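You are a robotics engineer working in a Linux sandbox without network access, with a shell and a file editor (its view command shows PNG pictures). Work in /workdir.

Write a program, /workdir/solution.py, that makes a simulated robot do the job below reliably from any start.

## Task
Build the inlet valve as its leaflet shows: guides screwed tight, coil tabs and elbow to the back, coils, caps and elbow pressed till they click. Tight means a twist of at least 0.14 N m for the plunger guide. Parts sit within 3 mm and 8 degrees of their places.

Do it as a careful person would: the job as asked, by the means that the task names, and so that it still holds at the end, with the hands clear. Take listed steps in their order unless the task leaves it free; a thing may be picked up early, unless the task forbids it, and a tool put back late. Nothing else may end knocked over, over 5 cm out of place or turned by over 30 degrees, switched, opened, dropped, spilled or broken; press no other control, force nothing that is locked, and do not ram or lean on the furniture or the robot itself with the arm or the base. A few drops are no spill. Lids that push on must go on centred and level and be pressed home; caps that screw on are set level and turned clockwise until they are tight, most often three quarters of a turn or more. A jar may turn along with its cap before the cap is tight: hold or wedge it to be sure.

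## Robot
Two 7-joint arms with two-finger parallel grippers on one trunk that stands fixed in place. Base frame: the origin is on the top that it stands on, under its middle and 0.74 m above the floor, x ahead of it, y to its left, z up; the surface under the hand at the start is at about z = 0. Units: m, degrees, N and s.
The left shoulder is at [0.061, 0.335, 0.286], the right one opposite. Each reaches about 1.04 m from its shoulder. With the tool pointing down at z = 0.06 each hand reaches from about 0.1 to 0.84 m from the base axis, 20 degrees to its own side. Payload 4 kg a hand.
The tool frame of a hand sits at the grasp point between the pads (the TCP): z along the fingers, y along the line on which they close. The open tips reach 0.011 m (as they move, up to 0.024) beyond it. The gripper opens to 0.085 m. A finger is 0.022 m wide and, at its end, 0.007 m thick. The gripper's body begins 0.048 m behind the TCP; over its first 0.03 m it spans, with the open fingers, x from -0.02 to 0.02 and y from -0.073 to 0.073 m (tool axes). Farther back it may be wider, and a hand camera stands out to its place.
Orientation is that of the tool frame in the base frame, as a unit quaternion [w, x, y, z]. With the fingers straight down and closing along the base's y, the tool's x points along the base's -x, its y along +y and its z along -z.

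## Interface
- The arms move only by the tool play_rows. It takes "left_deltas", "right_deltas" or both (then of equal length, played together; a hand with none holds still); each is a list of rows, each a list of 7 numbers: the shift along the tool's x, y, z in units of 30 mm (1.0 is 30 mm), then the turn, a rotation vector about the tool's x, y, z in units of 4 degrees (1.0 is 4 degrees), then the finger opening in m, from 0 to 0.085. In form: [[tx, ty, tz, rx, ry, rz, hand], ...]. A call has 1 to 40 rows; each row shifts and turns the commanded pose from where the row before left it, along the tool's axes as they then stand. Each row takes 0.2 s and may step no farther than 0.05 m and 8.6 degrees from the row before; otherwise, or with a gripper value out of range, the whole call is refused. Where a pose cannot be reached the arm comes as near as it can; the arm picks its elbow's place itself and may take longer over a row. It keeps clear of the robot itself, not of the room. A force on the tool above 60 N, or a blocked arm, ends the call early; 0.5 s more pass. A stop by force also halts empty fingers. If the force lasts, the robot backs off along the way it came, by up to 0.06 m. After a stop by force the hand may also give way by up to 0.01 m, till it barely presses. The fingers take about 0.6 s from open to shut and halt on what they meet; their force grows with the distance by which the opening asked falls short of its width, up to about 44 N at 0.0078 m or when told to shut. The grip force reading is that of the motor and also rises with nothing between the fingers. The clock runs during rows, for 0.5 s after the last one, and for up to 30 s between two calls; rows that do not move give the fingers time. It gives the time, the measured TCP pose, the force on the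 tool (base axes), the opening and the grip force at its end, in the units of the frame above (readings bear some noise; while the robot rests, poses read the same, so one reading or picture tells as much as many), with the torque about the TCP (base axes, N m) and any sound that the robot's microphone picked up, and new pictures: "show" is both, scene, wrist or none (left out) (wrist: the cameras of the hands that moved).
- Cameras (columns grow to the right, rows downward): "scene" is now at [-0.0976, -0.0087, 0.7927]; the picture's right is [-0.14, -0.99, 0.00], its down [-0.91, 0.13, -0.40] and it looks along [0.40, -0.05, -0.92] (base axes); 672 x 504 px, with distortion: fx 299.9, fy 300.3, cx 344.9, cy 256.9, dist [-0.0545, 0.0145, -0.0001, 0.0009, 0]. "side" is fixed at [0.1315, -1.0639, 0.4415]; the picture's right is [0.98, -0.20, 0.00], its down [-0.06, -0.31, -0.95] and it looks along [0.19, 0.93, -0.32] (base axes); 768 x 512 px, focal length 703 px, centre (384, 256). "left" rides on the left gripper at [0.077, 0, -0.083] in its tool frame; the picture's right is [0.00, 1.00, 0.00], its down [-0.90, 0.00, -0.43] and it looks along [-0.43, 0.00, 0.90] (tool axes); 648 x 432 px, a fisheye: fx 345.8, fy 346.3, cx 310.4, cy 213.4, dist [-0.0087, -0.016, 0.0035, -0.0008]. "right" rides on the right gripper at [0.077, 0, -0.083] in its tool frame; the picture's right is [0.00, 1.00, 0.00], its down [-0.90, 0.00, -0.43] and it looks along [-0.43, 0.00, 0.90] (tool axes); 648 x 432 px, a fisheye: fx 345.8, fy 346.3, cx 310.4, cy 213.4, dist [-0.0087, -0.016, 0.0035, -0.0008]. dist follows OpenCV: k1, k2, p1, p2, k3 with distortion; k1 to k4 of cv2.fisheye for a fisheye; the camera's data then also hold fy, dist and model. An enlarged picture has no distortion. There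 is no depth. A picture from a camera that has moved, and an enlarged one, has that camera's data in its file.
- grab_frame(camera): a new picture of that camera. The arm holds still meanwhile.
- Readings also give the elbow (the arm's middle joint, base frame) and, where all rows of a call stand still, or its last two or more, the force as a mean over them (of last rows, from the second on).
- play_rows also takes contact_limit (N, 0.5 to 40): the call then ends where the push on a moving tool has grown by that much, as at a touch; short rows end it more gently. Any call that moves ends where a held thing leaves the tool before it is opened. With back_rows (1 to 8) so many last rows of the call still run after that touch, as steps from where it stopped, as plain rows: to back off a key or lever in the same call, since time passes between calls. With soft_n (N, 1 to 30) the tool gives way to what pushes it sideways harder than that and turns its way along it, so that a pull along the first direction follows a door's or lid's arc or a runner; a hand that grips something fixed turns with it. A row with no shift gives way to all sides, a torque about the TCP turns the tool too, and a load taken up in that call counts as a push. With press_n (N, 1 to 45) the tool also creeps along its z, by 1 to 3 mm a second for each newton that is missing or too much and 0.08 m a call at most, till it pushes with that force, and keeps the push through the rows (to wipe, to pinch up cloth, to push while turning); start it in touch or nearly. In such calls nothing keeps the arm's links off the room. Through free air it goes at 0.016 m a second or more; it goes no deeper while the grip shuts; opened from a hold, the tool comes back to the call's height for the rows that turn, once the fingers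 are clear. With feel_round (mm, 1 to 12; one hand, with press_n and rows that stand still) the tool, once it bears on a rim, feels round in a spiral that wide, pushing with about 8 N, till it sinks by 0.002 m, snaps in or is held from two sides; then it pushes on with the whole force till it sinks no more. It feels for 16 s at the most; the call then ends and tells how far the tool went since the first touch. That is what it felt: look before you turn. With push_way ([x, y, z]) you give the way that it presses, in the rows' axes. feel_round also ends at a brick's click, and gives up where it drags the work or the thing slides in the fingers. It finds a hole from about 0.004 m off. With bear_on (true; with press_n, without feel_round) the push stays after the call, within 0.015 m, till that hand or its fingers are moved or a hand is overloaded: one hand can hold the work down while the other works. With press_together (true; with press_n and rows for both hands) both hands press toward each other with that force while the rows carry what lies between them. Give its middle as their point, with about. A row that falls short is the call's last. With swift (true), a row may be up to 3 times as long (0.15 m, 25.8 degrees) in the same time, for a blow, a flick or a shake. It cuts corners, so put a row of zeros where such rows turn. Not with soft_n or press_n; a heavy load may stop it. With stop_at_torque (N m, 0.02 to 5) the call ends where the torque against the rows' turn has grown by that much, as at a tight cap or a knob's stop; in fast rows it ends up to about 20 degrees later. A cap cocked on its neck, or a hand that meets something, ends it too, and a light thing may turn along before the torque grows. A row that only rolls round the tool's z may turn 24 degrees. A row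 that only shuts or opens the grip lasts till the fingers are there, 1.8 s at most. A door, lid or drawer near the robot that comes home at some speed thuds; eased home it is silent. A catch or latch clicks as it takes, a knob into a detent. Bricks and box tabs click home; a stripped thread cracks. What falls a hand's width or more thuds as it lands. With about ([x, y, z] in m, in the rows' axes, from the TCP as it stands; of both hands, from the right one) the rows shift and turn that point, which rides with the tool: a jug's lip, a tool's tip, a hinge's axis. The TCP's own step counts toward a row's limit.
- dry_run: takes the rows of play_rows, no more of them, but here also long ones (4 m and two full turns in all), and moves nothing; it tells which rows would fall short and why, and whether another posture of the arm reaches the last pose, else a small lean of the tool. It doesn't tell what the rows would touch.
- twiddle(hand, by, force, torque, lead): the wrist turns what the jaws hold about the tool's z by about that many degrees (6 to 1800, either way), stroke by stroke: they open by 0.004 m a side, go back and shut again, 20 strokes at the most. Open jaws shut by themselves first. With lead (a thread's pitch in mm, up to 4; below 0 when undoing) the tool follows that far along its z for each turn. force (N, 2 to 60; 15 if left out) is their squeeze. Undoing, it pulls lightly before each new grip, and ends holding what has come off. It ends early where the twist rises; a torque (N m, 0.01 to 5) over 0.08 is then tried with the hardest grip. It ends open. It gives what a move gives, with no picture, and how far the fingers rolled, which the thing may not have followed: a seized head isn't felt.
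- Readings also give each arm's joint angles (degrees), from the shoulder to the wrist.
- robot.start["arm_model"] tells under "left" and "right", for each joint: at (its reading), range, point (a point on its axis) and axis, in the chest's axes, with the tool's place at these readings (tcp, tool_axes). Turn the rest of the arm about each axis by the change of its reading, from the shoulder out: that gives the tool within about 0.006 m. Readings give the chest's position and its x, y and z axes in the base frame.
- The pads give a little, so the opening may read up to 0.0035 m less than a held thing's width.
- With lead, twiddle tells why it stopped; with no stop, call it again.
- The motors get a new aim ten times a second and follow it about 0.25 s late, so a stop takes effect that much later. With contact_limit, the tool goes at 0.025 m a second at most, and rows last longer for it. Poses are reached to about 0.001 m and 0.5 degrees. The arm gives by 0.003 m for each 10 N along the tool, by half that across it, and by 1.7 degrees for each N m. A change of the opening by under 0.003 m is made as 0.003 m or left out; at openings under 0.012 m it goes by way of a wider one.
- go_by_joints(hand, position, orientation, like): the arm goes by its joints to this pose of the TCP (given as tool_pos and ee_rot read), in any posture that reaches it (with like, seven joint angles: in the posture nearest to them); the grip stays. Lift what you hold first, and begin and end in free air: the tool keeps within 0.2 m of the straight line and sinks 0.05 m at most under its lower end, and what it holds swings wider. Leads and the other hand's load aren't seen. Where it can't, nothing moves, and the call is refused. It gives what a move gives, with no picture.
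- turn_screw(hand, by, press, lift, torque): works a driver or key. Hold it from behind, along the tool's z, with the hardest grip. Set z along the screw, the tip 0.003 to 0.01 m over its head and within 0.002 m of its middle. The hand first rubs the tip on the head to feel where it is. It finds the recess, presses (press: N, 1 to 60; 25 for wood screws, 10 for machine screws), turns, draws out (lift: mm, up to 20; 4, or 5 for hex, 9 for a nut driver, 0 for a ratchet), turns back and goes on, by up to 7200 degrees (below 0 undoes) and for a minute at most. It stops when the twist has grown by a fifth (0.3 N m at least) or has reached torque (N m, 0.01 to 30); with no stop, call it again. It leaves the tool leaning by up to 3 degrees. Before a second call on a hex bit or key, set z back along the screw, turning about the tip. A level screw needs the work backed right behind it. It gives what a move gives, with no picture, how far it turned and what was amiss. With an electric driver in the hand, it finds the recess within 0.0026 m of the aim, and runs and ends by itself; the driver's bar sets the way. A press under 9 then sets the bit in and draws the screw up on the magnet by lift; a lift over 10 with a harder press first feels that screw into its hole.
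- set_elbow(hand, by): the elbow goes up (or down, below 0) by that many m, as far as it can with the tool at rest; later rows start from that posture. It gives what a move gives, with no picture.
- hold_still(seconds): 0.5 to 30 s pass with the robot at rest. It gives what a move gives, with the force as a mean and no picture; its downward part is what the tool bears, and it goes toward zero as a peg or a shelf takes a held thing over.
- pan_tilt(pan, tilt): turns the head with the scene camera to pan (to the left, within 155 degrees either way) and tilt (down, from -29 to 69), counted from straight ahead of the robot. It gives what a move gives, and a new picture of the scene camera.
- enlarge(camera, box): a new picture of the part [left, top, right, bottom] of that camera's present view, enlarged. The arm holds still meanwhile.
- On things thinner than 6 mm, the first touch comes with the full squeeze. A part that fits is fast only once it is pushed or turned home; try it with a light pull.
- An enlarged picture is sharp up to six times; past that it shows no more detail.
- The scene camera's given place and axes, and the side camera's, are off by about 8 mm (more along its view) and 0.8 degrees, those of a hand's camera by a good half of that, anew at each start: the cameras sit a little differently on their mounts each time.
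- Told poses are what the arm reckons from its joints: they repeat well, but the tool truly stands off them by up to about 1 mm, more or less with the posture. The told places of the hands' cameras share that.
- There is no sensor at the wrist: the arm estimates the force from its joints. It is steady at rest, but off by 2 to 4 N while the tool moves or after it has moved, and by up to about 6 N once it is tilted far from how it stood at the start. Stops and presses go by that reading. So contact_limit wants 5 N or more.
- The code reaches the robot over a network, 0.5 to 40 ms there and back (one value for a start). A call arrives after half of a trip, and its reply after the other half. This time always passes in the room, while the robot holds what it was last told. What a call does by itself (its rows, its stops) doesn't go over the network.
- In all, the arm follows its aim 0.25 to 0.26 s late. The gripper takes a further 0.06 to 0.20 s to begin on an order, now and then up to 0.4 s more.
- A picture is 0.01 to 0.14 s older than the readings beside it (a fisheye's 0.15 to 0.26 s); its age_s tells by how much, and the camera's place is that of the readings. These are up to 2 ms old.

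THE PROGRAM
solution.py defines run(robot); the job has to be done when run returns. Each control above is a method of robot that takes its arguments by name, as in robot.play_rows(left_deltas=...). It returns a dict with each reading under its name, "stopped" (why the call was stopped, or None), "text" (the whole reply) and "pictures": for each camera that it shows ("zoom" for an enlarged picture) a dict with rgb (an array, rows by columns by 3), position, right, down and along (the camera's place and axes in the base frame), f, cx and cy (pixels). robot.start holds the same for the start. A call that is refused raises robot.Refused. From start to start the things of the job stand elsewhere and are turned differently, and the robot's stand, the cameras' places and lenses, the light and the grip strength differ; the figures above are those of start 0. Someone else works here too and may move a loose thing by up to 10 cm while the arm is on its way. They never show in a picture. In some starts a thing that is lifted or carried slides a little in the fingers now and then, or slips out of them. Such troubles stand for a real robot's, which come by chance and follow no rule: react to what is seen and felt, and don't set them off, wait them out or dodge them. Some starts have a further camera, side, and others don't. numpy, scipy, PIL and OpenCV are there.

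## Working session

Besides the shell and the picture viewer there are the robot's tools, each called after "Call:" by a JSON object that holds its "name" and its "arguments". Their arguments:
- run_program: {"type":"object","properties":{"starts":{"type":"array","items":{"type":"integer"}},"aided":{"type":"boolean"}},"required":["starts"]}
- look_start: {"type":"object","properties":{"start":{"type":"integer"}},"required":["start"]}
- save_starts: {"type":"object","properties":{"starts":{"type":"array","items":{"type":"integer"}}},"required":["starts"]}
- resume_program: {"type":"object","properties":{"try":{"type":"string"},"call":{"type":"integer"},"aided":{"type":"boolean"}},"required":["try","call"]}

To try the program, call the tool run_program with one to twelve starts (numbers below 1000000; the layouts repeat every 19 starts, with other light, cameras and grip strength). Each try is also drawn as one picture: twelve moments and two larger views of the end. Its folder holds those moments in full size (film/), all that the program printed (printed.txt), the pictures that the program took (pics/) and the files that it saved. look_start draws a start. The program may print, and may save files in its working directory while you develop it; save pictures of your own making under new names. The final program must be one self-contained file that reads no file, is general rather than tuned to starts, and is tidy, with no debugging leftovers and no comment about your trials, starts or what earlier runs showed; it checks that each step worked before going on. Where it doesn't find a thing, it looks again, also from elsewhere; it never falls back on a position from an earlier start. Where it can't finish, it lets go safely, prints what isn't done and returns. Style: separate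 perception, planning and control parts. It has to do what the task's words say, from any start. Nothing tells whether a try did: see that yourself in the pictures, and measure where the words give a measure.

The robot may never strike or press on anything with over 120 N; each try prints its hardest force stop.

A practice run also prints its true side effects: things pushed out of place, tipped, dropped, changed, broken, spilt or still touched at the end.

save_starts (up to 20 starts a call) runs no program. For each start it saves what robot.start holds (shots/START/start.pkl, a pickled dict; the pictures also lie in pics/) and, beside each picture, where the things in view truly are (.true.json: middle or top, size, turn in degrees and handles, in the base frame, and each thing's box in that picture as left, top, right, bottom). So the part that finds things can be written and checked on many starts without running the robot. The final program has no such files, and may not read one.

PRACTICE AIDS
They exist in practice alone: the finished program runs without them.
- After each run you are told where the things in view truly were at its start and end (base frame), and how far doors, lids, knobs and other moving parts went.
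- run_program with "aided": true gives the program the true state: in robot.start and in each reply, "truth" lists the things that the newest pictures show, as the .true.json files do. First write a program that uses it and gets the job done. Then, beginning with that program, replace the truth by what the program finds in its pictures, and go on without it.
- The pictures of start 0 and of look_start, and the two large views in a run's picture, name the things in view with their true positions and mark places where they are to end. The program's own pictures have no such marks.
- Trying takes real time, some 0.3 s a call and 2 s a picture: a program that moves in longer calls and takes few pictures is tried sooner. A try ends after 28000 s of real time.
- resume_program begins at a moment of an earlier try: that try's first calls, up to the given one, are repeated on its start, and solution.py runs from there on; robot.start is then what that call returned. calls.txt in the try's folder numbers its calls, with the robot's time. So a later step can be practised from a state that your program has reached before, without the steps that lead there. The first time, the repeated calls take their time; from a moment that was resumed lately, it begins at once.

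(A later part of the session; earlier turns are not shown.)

```bash
cd /workdir; cat src/0_head.py src/a_geometry.py src/b_catalogue.py
```

```text
import contextlib
import copy
import dataclasses
import functools
import itertools

import cv2
import numpy as np
from scipy import ndimage
from scipy.spatial.transform import Rotation


# ======================================================================================
# Geometry: rigid frames (4 x 4 matrices, metres) and the solids that models are made of
# ======================================================================================

MM = 0.001
UP = np.array([0.0, 0.0, 1.0])


def unit(v):
    v = np.asarray(v, float)
    return v / np.maximum(np.linalg.norm(v, axis=-1, keepdims=True), 1e-12)


def frame(rotation=None, position=(0.0, 0.0, 0.0)):
    result = np.eye(4)
    if rotation is not None:
        result[:3, :3] = rotation
    result[:3, 3] = position
    return result


def shift(x=0.0, y=0.0, z=0.0):
    return frame(None, (x, y, z))


def turn(axis, degrees):
    """A turn about 'x', 'y', 'z' or a vector."""
    axis = np.eye(3)["xyz".index(axis)] if isinstance(axis, str) else unit(axis)
    return frame(Rotation.from_rotvec(axis * np.radians(degrees)).as_matrix())


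def turns(axis, degrees):
    """A stack of frames, turned about 'x', 'y' or 'z' by each of the angles."""
    angles = np.radians(np.asarray(degrees, float))
    first, second = ("xyz".index(axis) + 1) % 3, ("xyz".index(axis) + 2) % 3
    result = np.tile(np.eye(4), angles.shape + (1, 1))
    result[..., first, first] = result[..., second, second] = np.cos(angles)
    result[..., second, first], result[..., first, second] = np.sin(angles), -np.sin(angles)
    return result


def shifts(vectors):
    """A stack of frames, shifted by each of the vectors."""
    result = np.tile(np.eye(4), np.shape(vectors)[:-1] + (1, 1))
    result[..., :3, 3] = vectors
    return result


def raised(poses, height):
    return shift(z=height) @ poses


def turn_onto(a, b):
    """The shortest turn that takes direction a to direction b."""
    axis = np.cross(a, b)
    if np.linalg.norm(axis) < 1e-9:
        axis = np.cross(a, (0.3, 0.5, 0.8))
    return turn(axis, angle_between(a, b))


def angle_between(a, b):
    return np.degrees(np.arccos(np.clip(np.sum(unit(a) * unit(b), axis=-1), -1.0, 1.0)))


def wrapped(degrees):
    return (degrees + 180.0) % 360.0 - 180.0


def heading(pose):
    """The direction of a frame's x axis as seen from above, in degrees."""
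    return np.degrees(np.arctan2(pose[..., 1, 0], pose[..., 0, 0]))


def uphill(pose):
    """The direction about a frame's own z axis that points most nearly up, in degrees."""
    return np.degrees(np.arctan2(pose[2, 1], pose[2, 0]))


def inverse(pose):
    return np.linalg.inv(pose)


def carry(pose, points):
    """Points taken through one frame, or through each of a stack of frames."""
    moved = points @ np.swapaxes(pose[..., :3, :3], -1, -2)
    return moved + (pose[:3, 3] if pose.ndim == 2 else pose[..., None, :3, 3])


def small_move(vector):
    """The frame for three shifts and a rotation vector."""
    return frame(Rotation.from_rotvec(vector[3:]).as_matrix(), vector[:3])


def move_between(a, b):
    """The shifts and the rotation vector that lead from frame a to frame b, in a's axes."""
    step = inverse(a) @ b
    return np.concatenate([step[:3, 3], Rotation.from_matrix(step[:3, :3]).as_rotvec()])


def apart(a, b):
    """The distance and the angle in degrees between two frames."""
    move = move_between(a, b)
    return np.linalg.norm(move[:3]), np.degrees(np.linalg.norm(move[3:]))


def between(a, b, share):
    """The frame that lies a share of the straight way from a to b."""
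    return a @ small_move(move_between(a, b) * share)


def ramp(value, zero, one):
    """Runs from 0 to 1 as the value goes from the one mark to the other."""
    return np.clip((value - zero) / (one - zero), 0.0, 1.0)


def spaced(low, high, step):
    """The middles of equal cells, none longer than step, between two values."""
    count = max(1, int(np.ceil(abs(high - low) / step)))
    return low + (np.arange(count) + 0.5) * (high - low) / count


class Turned:
    """A solid of revolution about the z axis.

    The outline is a closed loop of (radius, height) in mm that runs outward along the bottom
    and up the outside. A word among the corners names the paint of the stretches that follow.
    """

    CELL = 0.1 * MM

    def __init__(self, *outline):
        corners, self.paints, paint = [], [], "plain"
        for item in outline:
            if isinstance(item, str):
                paint = item
            else:
                corners.append(item)
                self.paints.append(paint)
        self.corners = np.array(corners, float) * MM
        self.floor = self.corners[:, 1].min() - 2 * MM
        loop = np.vstack([self.corners, self.corners * (-1, 1)]) - (0.0, self.floor)
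        middle = int((loop[:, 0].max() + 2 * MM) / self.CELL)
        mask = np.zeros((int((loop[:, 1].max() + 2 * MM) / self.CELL), 2 * middle + 1), np.uint8)
        for half in np.split(loop, 2):
            cv2.fillPoly(mask, [np.rint(half / self.CELL + (middle, 0)).astype(np.int32)], 1)
        field = cv2.distanceTransform(1 - mask, cv2.DIST_L2, 5) - cv2.distanceTransform(mask, cv2.DIST_L2, 5)
        self.field = field[:, middle:] * self.CELL

    def stretches(self):
        for i, paint in enumerate(self.paints):
            a, b = self.corners[i], self.corners[(i + 1) % len(self.paints)]
            if max(a[0], b[0]) > 0:
                yield a, b, unit((b[1] - a[1], a[0] - b[0])), paint

    def distance(self, points):
        row = (points[..., 2] - self.floor) / self.CELL
        column = np.hypot(points[..., 0], points[..., 1]) / self.CELL
        rows, columns = self.field.shape
        near_row, near_column = np.clip(row, 0, rows - 1), np.minimum(column, columns - 1)
        beyond = np.hypot(row - near_row, column - near_column) * self.CELL
        return self.field[(near_row + 0.5).astype(int), (near_column + 0.5).astype(int)] + beyond

    def lines(self, eye, step):
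        """Points, with directions, on the creases and on the outline as seen from the eye."""
        points, directions = [], []
        for radius, height in self.corners[self.corners[:, 0] > 0]:
            around = spaced(0, 2 * np.pi, step / radius)
            c, s = np.cos(around), np.sin(around)
            points.append(np.stack([radius * c, radius * s, np.full_like(c, height)], 1))
            directions.append(np.stack([-s, c, 0 * c], 1))
        for a, b, normal, _ in self.stretches():
            reach = normal[0] * np.hypot(eye[0], eye[1])
            offset = normal[0] * a[0] + normal[1] * (a[1] - eye[2])
            if normal[0] < 0.1 or abs(offset) >= reach:
                continue
            along = a + spaced(0, 1, step / np.linalg.norm(b - a))[:, None] * (b - a)
            for side in (-1, 1):
                around = np.arctan2(eye[1], eye[0]) + side * np.arccos(offset / reach)
                lift = np.array([[np.cos(around), np.sin(around), 0], [0, 0, 1]])
                points.append(along @ lift)
                directions.append(np.tile(unit((b - a) @ lift), (len(along), 1)))
        return np.vstack(points), np.vstack(directions)

    def lattice(self, step):
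        """Points round each of its corners."""
        around = spaced(0, 2 * np.pi, min(step / self.corners[:, 0].max(), 0.4))
        return np.array([(radius * np.cos(a), radius * np.sin(a), z) for radius, z in self.corners for a in around])

    def skin(self, step):
        """Patches of the surface: (points, normals scaled by their area, paint)."""
        for a, b, normal, paint in self.stretches():
            length = np.linalg.norm(b - a)
            shares = spaced(0, 1, step / length)
            for radius, height in a + shares[:, None] * (b - a):
                around = spaced(0, 2 * np.pi, step / radius) + height / step
                c, s, one = np.cos(around), np.sin(around), np.ones(len(around))
                area = length / len(shares) * 2 * np.pi * radius / len(around)
                points = np.stack([radius * c, radius * s, height * one], 1)
                normals = np.stack([normal[0] * c, normal[0] * s, normal[1] * one], 1)
                yield points, area * normals, paint


class Block:
    """A box between two corners (mm), with its edges rounded by a radius."""

    def __init__(self, low, high, paint="plain", rounding=0.0):
        low, high = np.array(low, float) * MM, np.array(high, float) * MM
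        self.middle, self.half = (low + high) / 2, np.abs(high - low) / 2
        self.paint, self.rounding = paint, rounding * MM

    def distance(self, points):
        out = np.abs(points - self.middle) - self.half + self.rounding
        return np.linalg.norm(np.maximum(out, 0), axis=-1) + np.minimum(out.max(-1), 0) - self.rounding

    def lines(self, eye, step):
        points, directions = [np.zeros((0, 3))], [np.zeros((0, 3))]
        core = self.half - self.rounding
        for axis, first, second in itertools.product(range(3), (-1, 1), (-1, 1)):
            direction, corner = np.eye(3)[axis], np.roll((0, first, second), axis)
            anchor = self.middle + corner * core
            bulge = unit(np.cross(direction, eye - anchor))
            bulge *= 1 if bulge @ corner > 0 else -1
            if np.any(bulge * corner < 0):
                if self.rounding > 1 * MM:
                    continue
                bulge = unit(corner)
            along = spaced(-core[axis], core[axis], step)
            points.append(anchor + self.rounding * bulge + along[:, None] * direction)
            directions.append(np.tile(direction, (len(along), 1)))
        return np.vstack(points), np.vstack(directions)

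    def lattice(self, step):
        """Points all over the surface, with its edges and corners among them."""
        ranges = [np.linspace(-1, 1, int(np.ceil(2 * h / step)) + 1) for h in self.half]
        points = np.array(list(itertools.product(*ranges)))
        return self.middle + points[np.abs(points).max(1) == 1] * self.half

    def skin(self, step):
        for axis, side in itertools.product(range(3), (-1, 1)):
            ranges = [spaced(-h, h, step) for h in self.half]
            ranges[axis] = [side * self.half[axis]]
            points = np.array(list(itertools.product(*ranges))) + self.middle
            area = 4 * np.prod(self.half) / self.half[axis] / len(points)
            yield points, np.tile(side * area * np.eye(3)[axis], (len(points), 1)), self.paint


class Placed:
    """A solid moved to another place."""

    def __init__(self, solid, place):
        self.solid, self.place, self.from_owner = solid, place, inverse(place)

    def distance(self, points):
        return self.solid.distance(carry(self.from_owner, points))

    def lines(self, eye, step):
        points, directions = self.solid.lines(carry(self.from_owner, eye), step)
        return carry(self.place, points), directions @ self.place[:3, :3].T

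    def lattice(self, step):
        return carry(self.place, self.solid.lattice(step))

    def skin(self, step):
        for points, normals, paint in self.solid.skin(step):
            yield carry(self.place, points), normals @ self.place[:3, :3].T, paint


class Cloud:
    """Points in small clusters, each with a ball round it."""

    def __init__(self, points):
        groups = [points]
        while len(groups[0]) > 32:
            groups = [half for group in groups
                      for half in np.array_split(group[np.argsort(group[:, np.ptp(group, axis=0).argmax()])], 2)]
        self.points = np.array([np.resize(group, groups[0].shape) for group in groups])
        self.middles = (self.points.min(1) + self.points.max(1)) / 2
        self.radii = np.linalg.norm(self.points - self.middles[:, None], axis=-1).max(1)

    def lowest(self, poses):
        return (poses[..., 2, :3] @ self.points.reshape(-1, 3).T).min(-1) + poses[..., 2, 3]

    def clearance(self, poses, obstacles, enough=15 * MM):
        """For each pose of the cloud, its least distance from any (model, pose), up to what is enough."""
        gaps = np.full(len(poses), enough)
        for model, pose in obstacles:
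            local = inverse(pose) @ poses
            middles = carry(local, self.middles)
            which, cluster = np.nonzero(np.linalg.norm(middles - model.bounds[0], axis=-1) - self.radii
                                        < model.bounds[1] + enough)
            for solid in model.solids if len(which) else ():
                near = solid.distance(middles[which, cluster]) - self.radii[cluster] < gaps[which] + 2 * MM
                points = carry(local[which[near]], self.points[cluster[near]])
                np.minimum.at(gaps, which[near], solid.distance(points).min(1))
        return gaps


class Model:
    """A rigid thing made of solids."""

    def __init__(self, solids, step=1.5 * MM, floor=None):
        self.solids, self.step = [*solids, floor] if floor else solids, step
        self.floor = floor      # one more solid, on which other things may lie

    def lattices(self):
        return [solid.lattice(max(self.step, 20 * MM)) for solid in self.solids if solid is not self.floor]

    def bounds(self):
        """The middle and the radius of a ball round the whole of it."""
        points = self.skin(2 * self.step)[0]
        middle = (points.min(0) + points.max(0)) / 2
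        return middle, np.linalg.norm(points - middle, axis=1).max() + self.step

    def distance(self, points):
        return np.min([solid.distance(points) for solid in self.solids], axis=0)

    def lowest(self, pose):
        return carry(pose, np.vstack(self.lattices))[:, 2].min()

    def hides(self, points, eye):
        """Whether this thing stands between each point and the eye (both in its own frame)."""
        middle, radius = self.bounds
        rays = unit(eye - points)
        nearest = np.sum((middle - points) * rays, axis=1)
        depth = np.sqrt(np.maximum(radius ** 2 - np.sum((middle - points) ** 2, axis=1) + nearest ** 2, 0))
        travelled = np.maximum(nearest - depth, 0.6 * MM)
        end = np.minimum(nearest + depth, np.linalg.norm(eye - points, axis=1))
        hidden = np.zeros(len(points), bool)
        going = np.flatnonzero(travelled < end)
        for _ in range(40):
            if not len(going):
                break
            gap = self.distance(points[going] + travelled[going, None] * rays[going])
            hidden[going] = gap < -0.2 * MM
            travelled[going] += np.maximum(gap, 0.7 * MM)
            going = going[~hidden[going] & (travelled[going] < end[going])]
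        return hidden

    def lines(self, eye):
        """The points of its edges that can be seen from the eye, with their directions."""
        found = [solid.lines(eye, self.step) for solid in self.solids]
        points, directions = (np.vstack(column) for column in zip(*found))
        seen = ~self.hides(points, eye)
        return points[seen], directions[seen]

    @functools.lru_cache(maxsize=None)
    def skin(self, step):
        """Points, area-scaled normals and paints of the outer surface."""
        patches = [patch for solid in self.solids for patch in solid.skin(step)]
        points, normals = (np.vstack([patch[i] for patch in patches]) for i in (0, 1))
        paints = np.concatenate([[patch[2]] * len(patch[0]) for patch in patches])
        outside = self.distance(points + 0.4 * MM * unit(normals)) > 0.1 * MM
        return points[outside], normals[outside], paints[outside]


# ======================================================================================
# Catalogue: the shapes of the parts, the valve, the board and the hand (sizes in mm)
# ======================================================================================

@dataclasses.dataclass(eq=False)
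class Hold:
    """Where the pads may pinch a part: between them lie the contact points, in its own frame."""

    width: float
    contacts: np.ndarray
    closing: tuple = None       # the line on which they close; None for any across the z axis


def along_axis(width, low, high):
    return Hold(width * MM, np.outer(spaced(low, high, 1.0), UP) * MM)


def across_faces(width, middle, radius, closing):
    ring = [(radius * np.cos(a), radius * np.sin(a), 0) for a in spaced(0, 2 * np.pi, 0.5)]
    return Hold(width * MM, (carry(turn_onto(UP, closing), np.array(ring)) + middle) * MM, closing)


@dataclasses.dataclass(eq=False)
class Kind:
    """A sort of thing. Its own z axis points up when it sits in the valve."""

    name: str
    model: Model
    colour: str                 # the paint that gives it away in a picture
    rests: tuple = ((0, 0),)    # how it may lie, handiest first: (tilt about y, after a spin about z)
    holds: tuple = ()
    round: bool = True          # whether a spin about z leaves it as it was
    height: float = 0.0
    delicate: bool = False
    reversible: bool = False    # whether its two ends are alike
    righting: float = 0.0       # the tilt from which it falls back upright by itself
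    press_opening: float = 0.0  # the opening at which both finger tips bear on its top
    unsteady: float = 0.0       # what it costs to stand it up on the board

    @property
    def flip(self):
        return shift(z=self.height) @ turn("y", 180)


def coil_kind(colour):
    pins = [Block((22, y - 0.4, 20), (30, y + 0.4, 26), "steel") for y in (-4.4, 4.4)]
    body = Turned("steel", (8.3, 0), (16, 0), (16, 2), colour, (15.7, 2.01), "steel", (15.7, 30), (16, 30.01),
                  (16, 32), "shade", (6.9, 32), "steel", (6.9, 1.4))
    model = Model([body, Block((12, -8.8, 16), (22, 8.8, 29), colour, 0.7), *pins])
    rests = [(0, 0), *itertools.product((90, 45, 135), (-65, 65)), (45, 0), (45, 180), (90, 180), (180, 0)]
    return Kind(f"{colour} coil", model, colour, tuple(rests), (along_axis(32, 0, 32),), False, 32 * MM,
                press_opening=18 * MM)


def cap_kind(colour):
    model = Model([Turned(colour, (13.7, 0), (16.25, 0), (16.25, 32), (15.4, 33), (0, 33), (0, 31), (13.7, 31))])
    rests = ((0, 0), (90, 0), (25, 0), (155, 0), (180, 0))
    return Kind(f"{colour} cap", model, colour, rests, (along_axis(32.5, 0, 32),), height=33 * MM)


def elbow_kind():
    barbs = [corner for z in (14.95, 20.7, 26.45) for corner in ((5.4, z), (6.3, z + 0.01))]
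    model = Model([Block((-9, -9, 12), (9, 9, 34), "yellow", 2.7),
                   Turned("yellow", (0, 0), (4.7, 0), (6, 1.3), (6, 13), (0, 13)),
                   Placed(Turned("yellow", (0, 8), (5.4, 8), *barbs, (5.4, 32.2), (0, 32.2)),
                          shift(z=25 * MM) @ turn("y", 90))])
    holds = (across_faces(41.2, (11.6, 0, 25), 4, (1, 0, 0)), across_faces(18, (0, 0, 27), 4, (0, 1, 0)),
             across_faces(34, (0, 0, 17), 3.5, (0, 0, 1)))
    rests = ((90, 90), (90, -90), (90, 180), (180, 0), (35, 0))
    return Kind("elbow", model, "yellow", rests, holds, False, 34 * MM)


ELBOW = elbow_kind()
DIAPHRAGM = Kind(
    "diaphragm",
    Model([Turned("black", (0, 0), (10.05, 0), (10.85, 0.8), (10.85, 3), "white", (6.9, 3), (6.9, 15), (5.3, 15),
                  "shade", (4.2, 13.9), (4.2, 7), (0, 7))], MM),
    "black", ((0, 0), (108, 0), (25, 0), (47, 0), (75, 0), (180, 0)), (along_axis(13.8, 4, 15),),
    height=15 * MM, delicate=True, righting=35)
PLUNGER = Kind(
    "plunger", Model([Turned("steel", (0, 0), (3, 0), (4, 1), (4, 29), (3, 30), (0, 30))], MM),
    "steel", ((0, 0), (90, 0)), (along_axis(8, 1, 29),), height=30 * MM, reversible=True, unsteady=4)
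GUIDE = Kind(
    "guide",
    Model([Turned("black", (15.1, 0), (17.4, 0), (17.4, 18.7), (16.8, 18.71), (16.8, 21.2), "steel", (6.55, 21.2),
                  (6.55, 56.2), (4.75, 58), "black", (0, 58), (0, 19), (15.1, 19))]),
    "black", ((0, 0), (106, 0), (25, 0), (85, 0), (126, 0)),
    (along_axis(13.1, 23, 56), along_axis(35.4, 0, 19)), height=58 * MM)
SCREEN = Kind(
    "screen",
    Model([Turned("green", (0, 0), (7.8, 0), (9, 1.2), (9, 6), (12.3, 6), (12.3, 8.6), "steel", (7.5, 8.6),
                  (7.4, 18), (5.1, 20), (0, 20))], MM),
    "green", ((0, 0), (60, 0), (30, 0), (118, 0), (180, 0)), (along_axis(15, 9.5, 18),),
    height=20 * MM, delicate=True, righting=20)
COILS = {colour: coil_kind(colour) for colour in ("red", "blue")}
CAPS = {colour: cap_kind(colour) for colour in ("red", "blue")}
HOLDERS = [Kind("holder", Model([Turned("brown", (inner, 0), (outer, 0), (outer, height), (inner, height))], MM),
                "brown") for inner, outer, height in ((6.8, 10.8, 14), (4.7, 8.7, 8))]

LOOSE_KINDS = [ELBOW, *COILS.values(), *CAPS.values(), SCREEN, *HOLDERS, GUIDE, DIAPHRAGM, PLUNGER]

# The valve's frame: on the board under its middle, x to the back, y to the hot side.
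SIDES = {"red": 34, "blue": -34}
SEAT_X, INLET_X, OUTLET_X = 16, -32, 48
PLATE_HALF, PLATE_TOP = np.array([65, 71]) * MM, 14 * MM
THREAD_PITCH = 1.5 * MM
TIGHT = 0.14                    # N m


def valve_kind():
    def at(x, y, *outline):
        return Placed(Turned(*outline), shift(x * MM, y * MM))

    def socket(foot, top, outer, inner, floor, chamfer):
        return ("white", (0, foot), (outer, foot), (outer, top), (inner + chamfer, top), "shade",
                (inner, top - chamfer), (inner, floor), (0, floor))

    solids = [Block((-3, -54, 14), (35, 54, 33), "white", 2.5), Block((33, -11, 14), (60, 11, 23), "white", 1.5),
              at(OUTLET_X, 0, *socket(22, 37, 10.55, 6.15, 23, 1.2))]
    for colour, y in SIDES.items():
        solids += [at(SEAT_X, y, *socket(32, 46, 14.1, 11.4, 40.4, 1)),
                   at(INLET_X, y, *socket(23, 41, 13.25, 9.25, 27, 1)),
                   at(INLET_X, y, colour, (0, 14), (16.45, 14), (16.45, 24), (0, 24)),
                   at(SEAT_X, np.sign(y) * 62, (0, 14), (3.8, 14), (3.8, 15.2), (3, 16), (0, 16)),
                   Block((-18, y - 7.8, 14), (-1, y + 7.8, 23.8), "white", 1.5),
                   Block((-62.3, y - 15, 14), (-51.5, y + 15, 14.3), colour)]
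    return Kind("valve", Model(solids, 2 * MM, Block((-65, -71, 0), (65, 71, 14))), "red", round=False)


VALVE = valve_kind()

# The board's frame: on the table under its middle. The leaflet stands behind it.
BOARD_TOP, RAIL_WIDTH = 11 * MM, 12 * MM
BOARD_HALF = np.array([160, 370]) * MM
BOARD = Model([Block((-160, 358, 0), (160, 370, 33)), Block((-160, -370, 0), (160, -358, 33))], 4 * MM,
              Block((-160, -370, 0), (160, 370, 11)))
ROOM = Model([Block((168, -900, 0), (600, 900, 120)), Block((215, -900, 0), (600, 900, 280)),
              Block((370, -900, 0), (600, 900, 900)), Block((-500, 690, 0), (600, 900, 900))], 0.1,
             Block((-500, -900, -200), (600, 900, 0)))

# What each arm has to keep off, in the base frame: the head's pole, both arms' feet, the other arm at rest.
OUTWARD = {"left": 1, "right": -1}
FEET = Model([Block((-50, -50, -20), (85, 50, 60), rounding=10), Block((-50, -40, 0), (40, 40, 900), rounding=30),
              *(Block((12, y - 48, -50), (108, y + 48, 340), rounding=47) for y in (-330, 330))], 0.05)
ROBOT = {side: Model([*FEET.solids, Block((5, -sign * 275, 200), (120, -sign * 395, 780), rounding=55),
                      Block((240, -sign * 360, 445), (460, -sign * 580, 900), rounding=70)], 0.05)
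         for side, sign in OUTWARD.items()}


@dataclasses.dataclass(eq=False)
class Step:
    """One part of the leaflet: where the part ends in the valve, and how it gets there."""

    kind: Kind
    where: str
    home: np.ndarray
    clear: float                # how far above its home it is free of all that it goes over or into
    entry: float                # how far above its home the close fit begins
    proud: float                # how far above its home it may stay when it is only set in
    lean: float                 # how far the hand may lean from upright to set it in
    fastening: str              # None, "click" or "screw"

    def __str__(self):
        return f"{self.kind.name} ({self.where})"


def leaflet():
    def step(kind, where, place, heights, lean, fastening=None):
        return Step(kind, where, shifts(np.array(place) * MM), *np.array(heights) * MM, lean, fastening)

    def pair(kinds, where, x, z, *rest):
        return [step(kinds[colour] if isinstance(kinds, dict) else kinds, f"{colour} {where}", (x, y, z), *rest)
                for colour, y in SIDES.items()]

    return [step(ELBOW, "outlet", (OUTLET_X, 0, 25), (12, 12, 7), 65, "click"),
            *pair(DIAPHRAGM, "seat", SEAT_X, 40.4, (6, 6, 1.5), 85),
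            *pair(PLUNGER, "seat", SEAT_X, 47.4, (8, 8, 1.5), 70),
            *pair(GUIDE, "seat", SEAT_X, 37.8, (40, 21, 6.5), 0, "screw"),
            *pair(COILS, "seat", SEAT_X, 59.2, (37, 37, 6), 0, "click"),
            *pair(SCREEN, "inlet", INLET_X, 34.3, (7, 7, 1.5), 85),
            *pair(CAPS, "inlet", INLET_X, 24.2, (30, 19, 7), 0, "click")]


LEAFLET = leaflet()


@functools.lru_cache(maxsize=None)
def valve_with(steps):
    """The valve with the parts of these steps at home in it."""
    bare = [solid for solid in VALVE.model.solids if solid is not VALVE.model.floor]
    parts = [Placed(solid, step.home) for step in steps for solid in step.kind.model.solids]
    return dataclasses.replace(VALVE, model=Model(bare + parts, VALVE.model.step, VALVE.model.floor))


# The hand, in its tool frame.
PAD_HALF_WIDTH = 11 * MM
FULL_OPENING = 85 * MM
TOOL_DOWN = frame(np.diag([-1.0, 1.0, -1.0]))
CAMERA_ON_TOOL = frame(np.array([[0, -0.9026, -0.4305], [1, 0, 0], [0, -0.4305, 0.9026]]), (0.077, 0, -0.083))


def tip_reach(opening):
    """How far the finger tips lie beyond the tool's point."""
    return np.interp(opening / MM, (0, 14, 24, 36, 45, 56, 85), (23.6, 24, 23.6, 22.5, 21.5, 19.5, 11)) * MM


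@functools.lru_cache(maxsize=None)
def hand_shape(opening_mm):
    """The fingers as a model, and points all over the hand and the wrist."""
    gap, tip = opening_mm / 2, tip_reach(opening_mm * MM) / MM
    fingers = [(Block((-x, side * inner, low), (x, side * outer, high)), step) for side in (-1, 1)
               for x, inner, outer, low, high, step in (
                   (11, gap, gap + 7, tip - 6, tip, 3), (11, gap, gap + 13, tip - 38, tip - 6, 5),
                   (19, max(gap - 8, 1), gap + 28, tip - 58, tip - 38, 8))]
    reach = max(gap + 28, 64)
    body = [(Block((-20, -reach, -85), (20, reach, tip - 58)), 13), (Block((-55, -18, -118), (-20, 18, -82)), 15),
            (Block((62, -15, -115), (98, 15, -81)), 12), (Block((35, -47, -163), (80, 47, -140)), 24),
            (Block((-38, -38, -220), (38, 38, -85)), 26), (Block((-48, -48, -355), (48, 48, -220)), 34)]
    points = np.vstack([block.lattice(step * MM) for block, step in fingers + body])
    return Model([block for block, _ in fingers]), points
```

```bash
cd /workdir; cat src/c_views.py src/d_bench.py src/d_finding.py src/d_studying.py
```

```text
# ======================================================================================
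# Perception: pictures, and fitting models to the edges in them
# ======================================================================================

def camera_frame(picture):
    axes = np.array([picture["right"], picture["down"], picture["along"]], float).T
    return frame(Rotation.from_matrix(axes).as_matrix(), picture["position"])


def colour_slopes(rgb, blur):
    """Colour gradients (x then y) of a picture with its shadows lifted, and their noise."""
    tones = cv2.GaussianBlur(np.log(rgb.astype(np.float32) + 25), (0, 0), blur)
    slopes = [cv2.Sobel(tones, -1, *order, scale=blur / 8) for order in ((1, 0), (0, 1))]
    return slopes, float(np.percentile(np.linalg.norm(slopes[0][::4, ::4], axis=-1), 30))


class View:
    """An undistorted picture with the pose of its camera (x right, y down, z along the view)."""

    def __init__(self, picture, tool=None, mounting=None):
        self.rgb = np.asarray(picture["rgb"])
        self.slopes = functools.lru_cache(maxsize=4)(functools.partial(colour_slopes, self.rgb))
        self.size = np.array(self.rgb.shape[1::-1])
        self.focal = float(picture["f"])
        self.centre = np.array([picture["cx"], picture["cy"]]) - 0.5
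        self.told = camera_frame(picture)
        self.tool = tool
        self.pose = self.told if mounting is None else self.mounted(mounting)
        self.blinds = []        # (model, pose) of the things that may stand in the way
        self.grey = None        # the board's tone in this light

    @property
    def eye(self):
        return self.pose[:3, 3]

    def mounted(self, mounting):
        """The pose of the view if its hand camera sits by so much off its nominal place."""
        camera = self.tool @ CAMERA_ON_TOOL
        return camera @ mounting @ inverse(camera) @ self.told

    def behind(self, *blinds):
        """The same view, with more things that may stand in the way."""
        view = copy.copy(self)
        view.blinds = [*self.blinds, *blinds]
        return view

    def pixels(self, in_camera):
        return self.focal * in_camera[..., :2] / np.maximum(in_camera[..., 2:], 1e-3) + self.centre

    def project(self, points):
        return self.pixels(carry(inverse(self.pose), np.asarray(points)))

    def rays(self, pixels):
        flat = (np.asarray(pixels, float) - self.centre) / self.focal
        return unit(np.concatenate([flat, np.ones_like(flat[..., :1])], -1) @ self.pose[:3, :3].T)

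    def at_height(self, pixels, height):
        rays = self.rays(pixels)
        return self.eye + rays * (height - self.eye[2]) / np.minimum(rays[..., 2:], -1e-3)

    def within(self, pixels, margin=0):
        return np.all((pixels >= margin) & (pixels <= self.size - 1 - margin), axis=-1)

    def unblocked(self, points):
        """Whether each point lies in the picture with no known thing before it."""
        clear = self.within(self.project(points), 3)
        for model, pose in self.blinds:
            local = inverse(pose)
            clear[clear] = ~model.hides(carry(local, points[clear]), carry(local, self.eye))
        return clear

    def edges_across(self, pixels, normals, reach):
        """Offsets (px) and strengths (0 to 1) of the edges that cross each search line."""
        step = max(1.0, reach / 8)
        (slope_x, slope_y), noise = self.slopes(2 ** (round(2 * np.log2(step)) / 2) * 1.1)
        count = int(np.ceil(reach / step)) + 1
        offsets = np.arange(-count, count + 1) * step
        spots = (pixels[:, None] + offsets[:, None] * normals[:, None]).astype(np.float32)
        gx, gy = (cv2.remap(g, spots, None, cv2.INTER_LINEAR) for g in (slope_x, slope_y))
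        nx, ny = normals[:, None, :1], normals[:, None, 1:]
        across, along = np.linalg.norm(gx * nx + gy * ny, axis=-1), np.linalg.norm(gy * nx - gx * ny, axis=-1)
        before, here, after = across[:, :-2], across[:, 1:-1], across[:, 2:]
        peak = (here > before) & (here >= after)
        fine = 0.5 * (before - after) / np.minimum(before - 2 * here + after, -1e-9)
        power = np.maximum(here - 1.5 * along[:, 1:-1], 0) ** 2 * peak
        return offsets[1:-1] + step * fine * peak, power / (power + (0.012 + 3 * noise) ** 2)


class Sighting:
    """The visible edge points of a model at some pose, and the picture's edges near them."""

    def __init__(self, view, model, in_camera, reach):
        points, directions = model.lines(inverse(in_camera)[:3, 3])
        seen = view.unblocked(carry(view.pose @ in_camera, points))
        self.view, self.points, self.share_seen = view, points[seen], seen.mean() if len(seen) else 0.0
        spots = carry(in_camera, self.points)
        self.pixels = view.pixels(spots)
        run = view.pixels(carry(in_camera, self.points + 1e-4 * directions[seen])) - self.pixels
        self.scale = view.focal / max(np.median(spots[:, 2]) if len(spots) else 1.0, 0.02)
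        self.normals = unit(run[:, ::-1] * (1, -1))
        self.lengths = np.minimum(np.linalg.norm(run, axis=1) / (1e-4 * self.scale), 1.0)
        self.offsets = self.strengths = np.zeros((0, 1))
        if len(spots):
            self.offsets, self.strengths = view.edges_across(self.pixels, self.normals, max(reach * self.scale, 3))

    def moved(self, in_camera):
        """How far (px) each edge point goes across its edge when the model takes another pose."""
        return np.sum((self.view.pixels(carry(in_camera, self.points)) - self.pixels) * self.normals, axis=1)

    def match(self, moved, spread):
        """For each edge point: the way (px) to the picture's edges, and how sure that is."""
        gaps = self.offsets - moved[:, None]
        weights = self.strengths * np.exp(-0.5 * (gaps / max(spread * self.scale, 0.8)) ** 2)
        total = weights.sum(1)
        return (weights * gaps).sum(1) / (total + 1e-9), self.lengths * np.minimum(total, 1.0)

    def support(self, moved):
        """The share of the edges that the picture bears out, with all directions counting alike."""
        angles = np.arctan2(self.normals[:, 1], self.normals[:, 0])
        bins = np.cos(angles - np.arange(8)[:, None] * np.pi / 8) ** 8
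        return np.mean(bins @ self.match(moved, 0.25 * MM)[1] / np.maximum(bins @ self.lengths, 3.0))


def fit_edges(subjects, poses_for, loose, reaches, start=None):
    """Finds the unknowns that lay models' edges on their pictures' edges.

    subjects is a list of (view, model); poses_for(unknowns) gives each model's pose in its
    camera; loose tells how far each unknown may be expected to stray from zero; reaches are
    the ever shorter distances over which edges are sought. Returns the unknowns and, for each
    subject, the share of its edges that the picture bears out.
    """
    loose = np.asarray(loose, float)
    unknowns = np.zeros(len(loose)) if start is None else np.array(start, float)
    for reach in reaches:
        poses = poses_for(unknowns)
        sightings = [Sighting(view, model, pose, reach) for (view, model), pose in zip(subjects, poses)]
        nudged = [poses_for(unknowns + 1e-5 * axis) for axis in np.eye(len(loose))]
        slopes = [np.stack([s.moved(other[i]) for other in nudged], 1) / 1e-5 for i, s in enumerate(sightings)]
        change = np.zeros(len(loose))
        for spread in reach * np.array([0.6, 0.6, 0.5, 0.4, 0.3, 0.3]):
            normal, pull = np.diag(loose ** -2.0), -(unknowns + change) / loose ** 2
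            for sighting, slope in zip(sightings, slopes):
                gaps, weights = sighting.match(slope @ change, spread)
                weights = weights / max(3 * spread * sighting.scale, 2.0) ** 2
                normal = normal + slope.T @ (slope * weights[:, None])
                pull = pull + slope.T @ (weights * gaps)
            change += 1.3 * np.linalg.solve(normal, pull)
        unknowns = unknowns + change
    return unknowns, np.array([sighting.support(slope @ change) for sighting, slope in zip(sightings, slopes)])


class Setback(Exception):
    """Something did not go as planned, so things have to be looked at anew."""


@dataclasses.dataclass(eq=False)
class Thing:
    kind: Kind
    pose: np.ndarray
    support: float = 0.0        # the share of its edges that the pictures bore out
    score: float = 0.0          # all that spoke for it, as an area
    share: float = 0.0          # that as a share of all that could have

    @property
    def merit(self):
        return self.score * self.support

    @property
    def credible(self):
        return self.support > 0.25 and self.share > 0.15

    @property
    def sure(self):
        return self.support > 0.5 and self.share > 0.33

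    def clashes(self, other):
        """Whether the two would take up the same room."""
        if np.linalg.norm(self.middle - other.middle) > self.radius + other.radius:
            return False
        small, large = sorted((self, other), key=lambda thing: thing.radius)
        points = carry(inverse(large.pose) @ small.pose, small.kind.model.skin(2 * MM)[0])
        return (np.mean(large.kind.model.distance(points) < -0.5 * MM) > 0.08
                or np.linalg.norm(self.middle - other.middle) < small.radius / 2)

    @property
    def body(self):
        return self.kind.model, self.pose

    @property
    def middle(self):
        return carry(self.pose, self.kind.model.bounds[0])

    @property
    def radius(self):
        return self.kind.model.bounds[1]

    @property
    def tilt(self):
        return angle_between(self.pose[:3, 2], UP)


@dataclasses.dataclass(eq=False)
class Bench:
    """What is known of the board, the valve and the loose things round it."""

    board: np.ndarray
    valve: Thing = None
    loose: list = dataclasses.field(default_factory=list)

    @property
    def things(self):
        return self.loose + [self.valve] * (self.valve is not None)

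    def without(self, *things):
        return Bench(self.board, self.valve, [thing for thing in self.loose if thing not in things])

    def ground(self, points):
        """The height of the table, the board or the valve's plate under each point, edges aside."""
        height = np.zeros(points.shape[:-1])
        levels = [(self.board, BOARD_HALF, BOARD_TOP)]
        if self.valve:
            levels.append((self.valve.pose, PLATE_HALF, PLATE_TOP))
        for pose, half, top in levels:
            over = np.all(np.abs(carry(inverse(pose), points)[..., :2]) <= half - 2.5 * MM, axis=-1)
            height[over] = pose[2, 3] + top
        return height

    def gap_under(self, kind, pose):
        points = carry(pose, np.vstack([kind.model.skin(2 * MM)[0], *kind.model.lattices]))
        return np.min(points[:, 2] - self.ground(points))

    def obstacles(self, side):
        return [(BOARD, self.board), (ROOM, self.board), (ROBOT[side], np.eye(4)),
                *(thing.body for thing in self.things)]

    def blinds(self, target, size):
        """The things that are near enough to hide a target, other than the target itself."""
        return [thing.body for thing in self.things
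                if size / 4 < np.linalg.norm(thing.middle - target) < size + thing.radius + 50 * MM]


def find_board(views, cell):
    """The rough pose of the board, a grey rectangle with wood round it, or None."""
    xs, ys = np.arange(-0.1, 0.8, cell), np.arange(-0.8, 0.8, cell)
    floor = np.stack(np.broadcast_arrays(xs[:, None], ys, BOARD_TOP), -1)
    total, count = np.zeros((2, len(xs), len(ys)), np.float32)
    for view in views:
        tones = np.log(view.rgb.astype(np.float32) + 10)
        pixels = view.project(floor).astype(np.float32)
        seen = view.within(pixels)
        total += seen * cv2.remap(cv2.GaussianBlur(tones[..., 0] - tones[..., 2], (0, 0), 1.5), pixels, None,
                                  cv2.INTER_LINEAR)
        count += seen
    warmth = total / np.maximum(count, 1)
    wood = np.where(count > 0, ramp(warmth, *np.percentile(warmth[count > 0], (35, 75))), 0.3).astype(np.float32)
    grey_half = BOARD_HALF[::-1] - (RAIL_WIDTH, 0)
    inner, outer = (2 * np.rint((grey_half + rim) / cell).astype(int) + 1 for rim in (0, 40 * MM))
    best, best_score = None, 0.2
    for yaw in range(-12, 13):
        grid = carry(turn("z", yaw), floor)
        turned = cv2.remap(wood, np.float32((grid[..., 1::-1] - (ys[0], xs[0])) / cell), None, cv2.INTER_LINEAR)
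        inside, whole = (cv2.boxFilter(turned, -1, tuple(size), normalize=False) for size in (inner, outer))
        score = (whole - inside) / (outer.prod() - inner.prod()) - 2 * inside / inner.prod()
        where = np.unravel_index(score.argmax(), score.shape)
        if score[where] > best_score:
            best, best_score = shift(*grid[where][:2]) @ turn("z", yaw), score[where]
    return best


def slid(pose, unknowns):
    """A pose moved along its own x and y and turned about its own z."""
    return pose @ small_move(np.array([unknowns[0], unknowns[1], 0, 0, 0, unknowns[2]]))


def refine_board(board, views):
    cameras = [inverse(view.pose) for view in views]
    unknowns, _ = fit_edges([(view, BOARD) for view in views], lambda u: cameras @ slid(board, u),
                            (5 * MM, 5 * MM, 0.05), np.array([8, 5, 3, 1.5]) * MM)
    return slid(board, unknowns)


# How far a fit may shift (x, y, z) and turn (about x, y, z) a thing.
SLIDING = (4 * MM, 4 * MM, 0.05 * MM, 1e-3, 1e-3, 0.3)
TUMBLING = (4 * MM, 4 * MM, 2 * MM, 0.2, 0.2, 0.2)
LEVEL = (4 * MM, 4 * MM, 1 * MM, 1e-3, 1e-3, 0.05)
PINCHED = (1.5 * MM, 0.4 * MM, 1 * MM, 0.004, 0.03, 0.01)
SEATED = (0.3 * MM, 0.3 * MM, 2 * MM, 0.05, 0.05, 0.1)


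def fit_thing(thing, views, reaches, loose, axes=None):
    """A thing fitted to the edges in the views; it shifts along and turns about these axes, else the base's."""
    pivot = frame(None if axes is None else axes[:3, :3], thing.middle)
    cameras, own = [inverse(view.pose) @ pivot for view in views], inverse(pivot) @ thing.pose
    unknowns, support = fit_edges([(view, thing.kind.model) for view in views],
                                  lambda u: cameras @ small_move(u) @ own, loose, np.array(reaches) * MM)
    return Thing(thing.kind, pivot @ small_move(unknowns) @ own, support.min())


def find_valve(clues, kind, near):
    """The valve as one view shows it, though its camera is not calibrated, or None."""
    points, normals, paints = kind.model.skin(7 * MM)
    chosen = (normals[:, 2] > 0) & np.isin(paints, list(PAINTS))
    layers = np.array([list(PAINTS).index(paint) for paint in paints[chosen]]) * clues.maps[0].size
    worth = normals[chosen, 2] * np.where(paints[chosen] == "white", 0.2, 1.0)
    reach = np.arange(-0.12, 0.12, 5 * MM)
    poses = shifts([(near[0] + x, near[1] + y, BOARD_TOP) for x in reach for y in reach])
    poses = np.vstack([poses @ turn("z", yaw) for yaw in range(-24, 25, 6)])
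    shown = np.maximum(clues.maps, 0)
    scores = np.concatenate([shown.take(layers + clues.places(clues.view.project(carry(some, points[chosen]))),
                                        mode="clip") @ worth for some in np.array_split(poses, 20)])
    for _ in range(3):
        best = poses[scores.argmax()]
        found = fit_thing(Thing(kind, best), [clues.view], (9, 6, 4, 2.5, 1.5), TUMBLING)
        if found.support > 0.45 and found.tilt < 5:
            return Thing(kind, shift(*found.pose[:2, 3], BOARD_TOP) @ turn("z", heading(found.pose)), found.support)
        scores[np.linalg.norm(poses[:, :3, 3] - best[:3, 3], axis=1) < 12 * MM] = -np.inf
    return None


def calibrate(views, valve):
    """How a hand camera sits on its mount, from several views of the valve; and the valve's pose."""
    def poses_for(u):
        return [inverse(view.mounted(small_move(u[3:]))) @ slid(valve.pose, u) for view in views]

    unknowns, support = fit_edges([(view, VALVE.model) for view in views], poses_for,
                                  [5 * MM, 5 * MM, 0.05] + [4 * MM] * 3 + [0.01] * 3,
                                  np.array([9, 6, 4, 2.5, 1.5, 1]) * MM)
    return small_move(unknowns[3:]), Thing(VALVE, slid(valve.pose, unknowns), support.min())


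def clues_in(view, bench):
    """The clues in a view that the hand, the room, the board and the valve do not account for."""
    clues = Clues(view)
    for body in (*view.blinds, (BOARD, bench.board), (ROOM, bench.board), (FEET, np.eye(4)), bench.valve.body):
        clues.erase(*body)
    return clues


def share_shown(view, thing):
    return view.unblocked(carry(thing.pose, thing.kind.model.skin(round(thing.radius / 4, 3))[0])).mean()


def best_of(things):
    """The things that are left when the weaker of any two in one place is dropped."""
    kept = []
    for thing in sorted(things, key=lambda thing: -thing.merit):
        if not any(thing.clashes(other) for other in kept):
            kept.append(thing)
    return kept


def glimpse(view, bench):
    """The loose things that one view seems to show whole."""
    return [thing for thing in spot(clues_in(view, bench), bench, LOOSE_KINDS)
            if share_shown(view, thing) > 0.85 and not thing.clashes(bench.valve)]


def study(views, bench):
    """The loose things that two or more views of one place bear out together."""
    all_clues = [clues_in(view, bench) for view in views]
    guesses = [thing for clues in all_clues for thing in spot(clues, bench, LOOSE_KINDS)
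               if all(share_shown(view, thing) > 0.7 for view in views)]
    landmarks, found = [thing for thing in best_of(guesses) if thing.sure] + [bench.valve], []
    for guess in guesses:
        blinds = [other.body for other in landmarks if not other.clashes(guess)]
        thing = fit_thing(guess, [view.behind(*blinds) for view in views], (3, 2, 1),
                          SLIDING if guess.tilt < 1 else TUMBLING)
        thing.score, thing.share = np.mean([clues.weigh(thing) for clues in all_clues], axis=0)
        gap = bench.gap_under(thing.kind, thing.pose)
        if abs(gap) < 3 * MM:
            thing.pose = rested(bench, thing.kind, thing.pose, np.mean([view.eye for view in views], axis=0))
        if thing.support > 0.27 and thing.share > 0.2 and gap > -3 * MM and not thing.clashes(bench.valve):
            found.append(thing)
    return best_of(found)


def follow_valve(valve, views):
    """The valve where these views show it, if that is near where it was; else None."""
    for reaches in ((2.5, 1.5, 1), (9, 6, 4, 2.5, 1.5, 1)):
        found = fit_thing(valve, views, reaches, LEVEL)
        if found.support > 0.42 and abs(found.pose[2, 3] - BOARD_TOP) < 3 * MM:
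            found.pose = shifts(found.pose[:3, 3]) @ turn("z", heading(found.pose))
            return found
    return None


def follow_load(load, view):
    """The thing in the fingers as a view shows it, slid or not, in the tool frame; or None."""
    def fitted(down, tipped):
        moved = shifts(load.middle + down * MM * UP) @ turn("y", tipped) @ shifts(-load.middle) @ load.pose
        found = fit_thing(Thing(load.kind, view.tool @ moved), [view], (3, 2, 1), PINCHED, view.tool)
        found.pose = inverse(view.tool) @ found.pose
        found.score = 1 - abs(down) / 100 - abs(tipped) / 300
        return found

    best = max((fitted(down, tipped) for down in (0, 4, -4) for tipped in (0, 10, -10)), key=lambda thing: thing.merit)
    if best.support < 0.45:
        tries = [fitted(down, tipped) for down in range(-8, 21, 4) for tipped in range(-36, 37, 12)]
        best = max(best, *tries, key=lambda thing: thing.merit)
    return best if best.support > 0.3 else None


def misfit(step, valve, pose):
    """How a part at a pose is off its home: across, in height, in tilt and in heading."""
    error = inverse(valve.pose @ step.home) @ pose
    if step.kind.reversible and error[2, 2] < 0:
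        error = error @ step.kind.flip
    return (np.hypot(error[0, 3], error[1, 3]), error[2, 3], angle_between(error[:3, 2], UP),
            0.0 if step.kind.round else abs(heading(error)))


def seated_part(step, valve, others, views):
    """The part of a step as the views show it in the valve, among the parts of the other steps."""
    views = [view.behind((valve_with(others).model, valve.pose)) for view in views]
    part = max((fit_thing(Thing(step.kind, raised(valve.pose @ step.home, height)), views, (2.5, 1.5, 1), SEATED)
                for height in (0, 4 * MM)), key=lambda thing: thing.support)
    part.share = np.mean([Clues(view).weigh(part)[1] for view in views])
    return part
```

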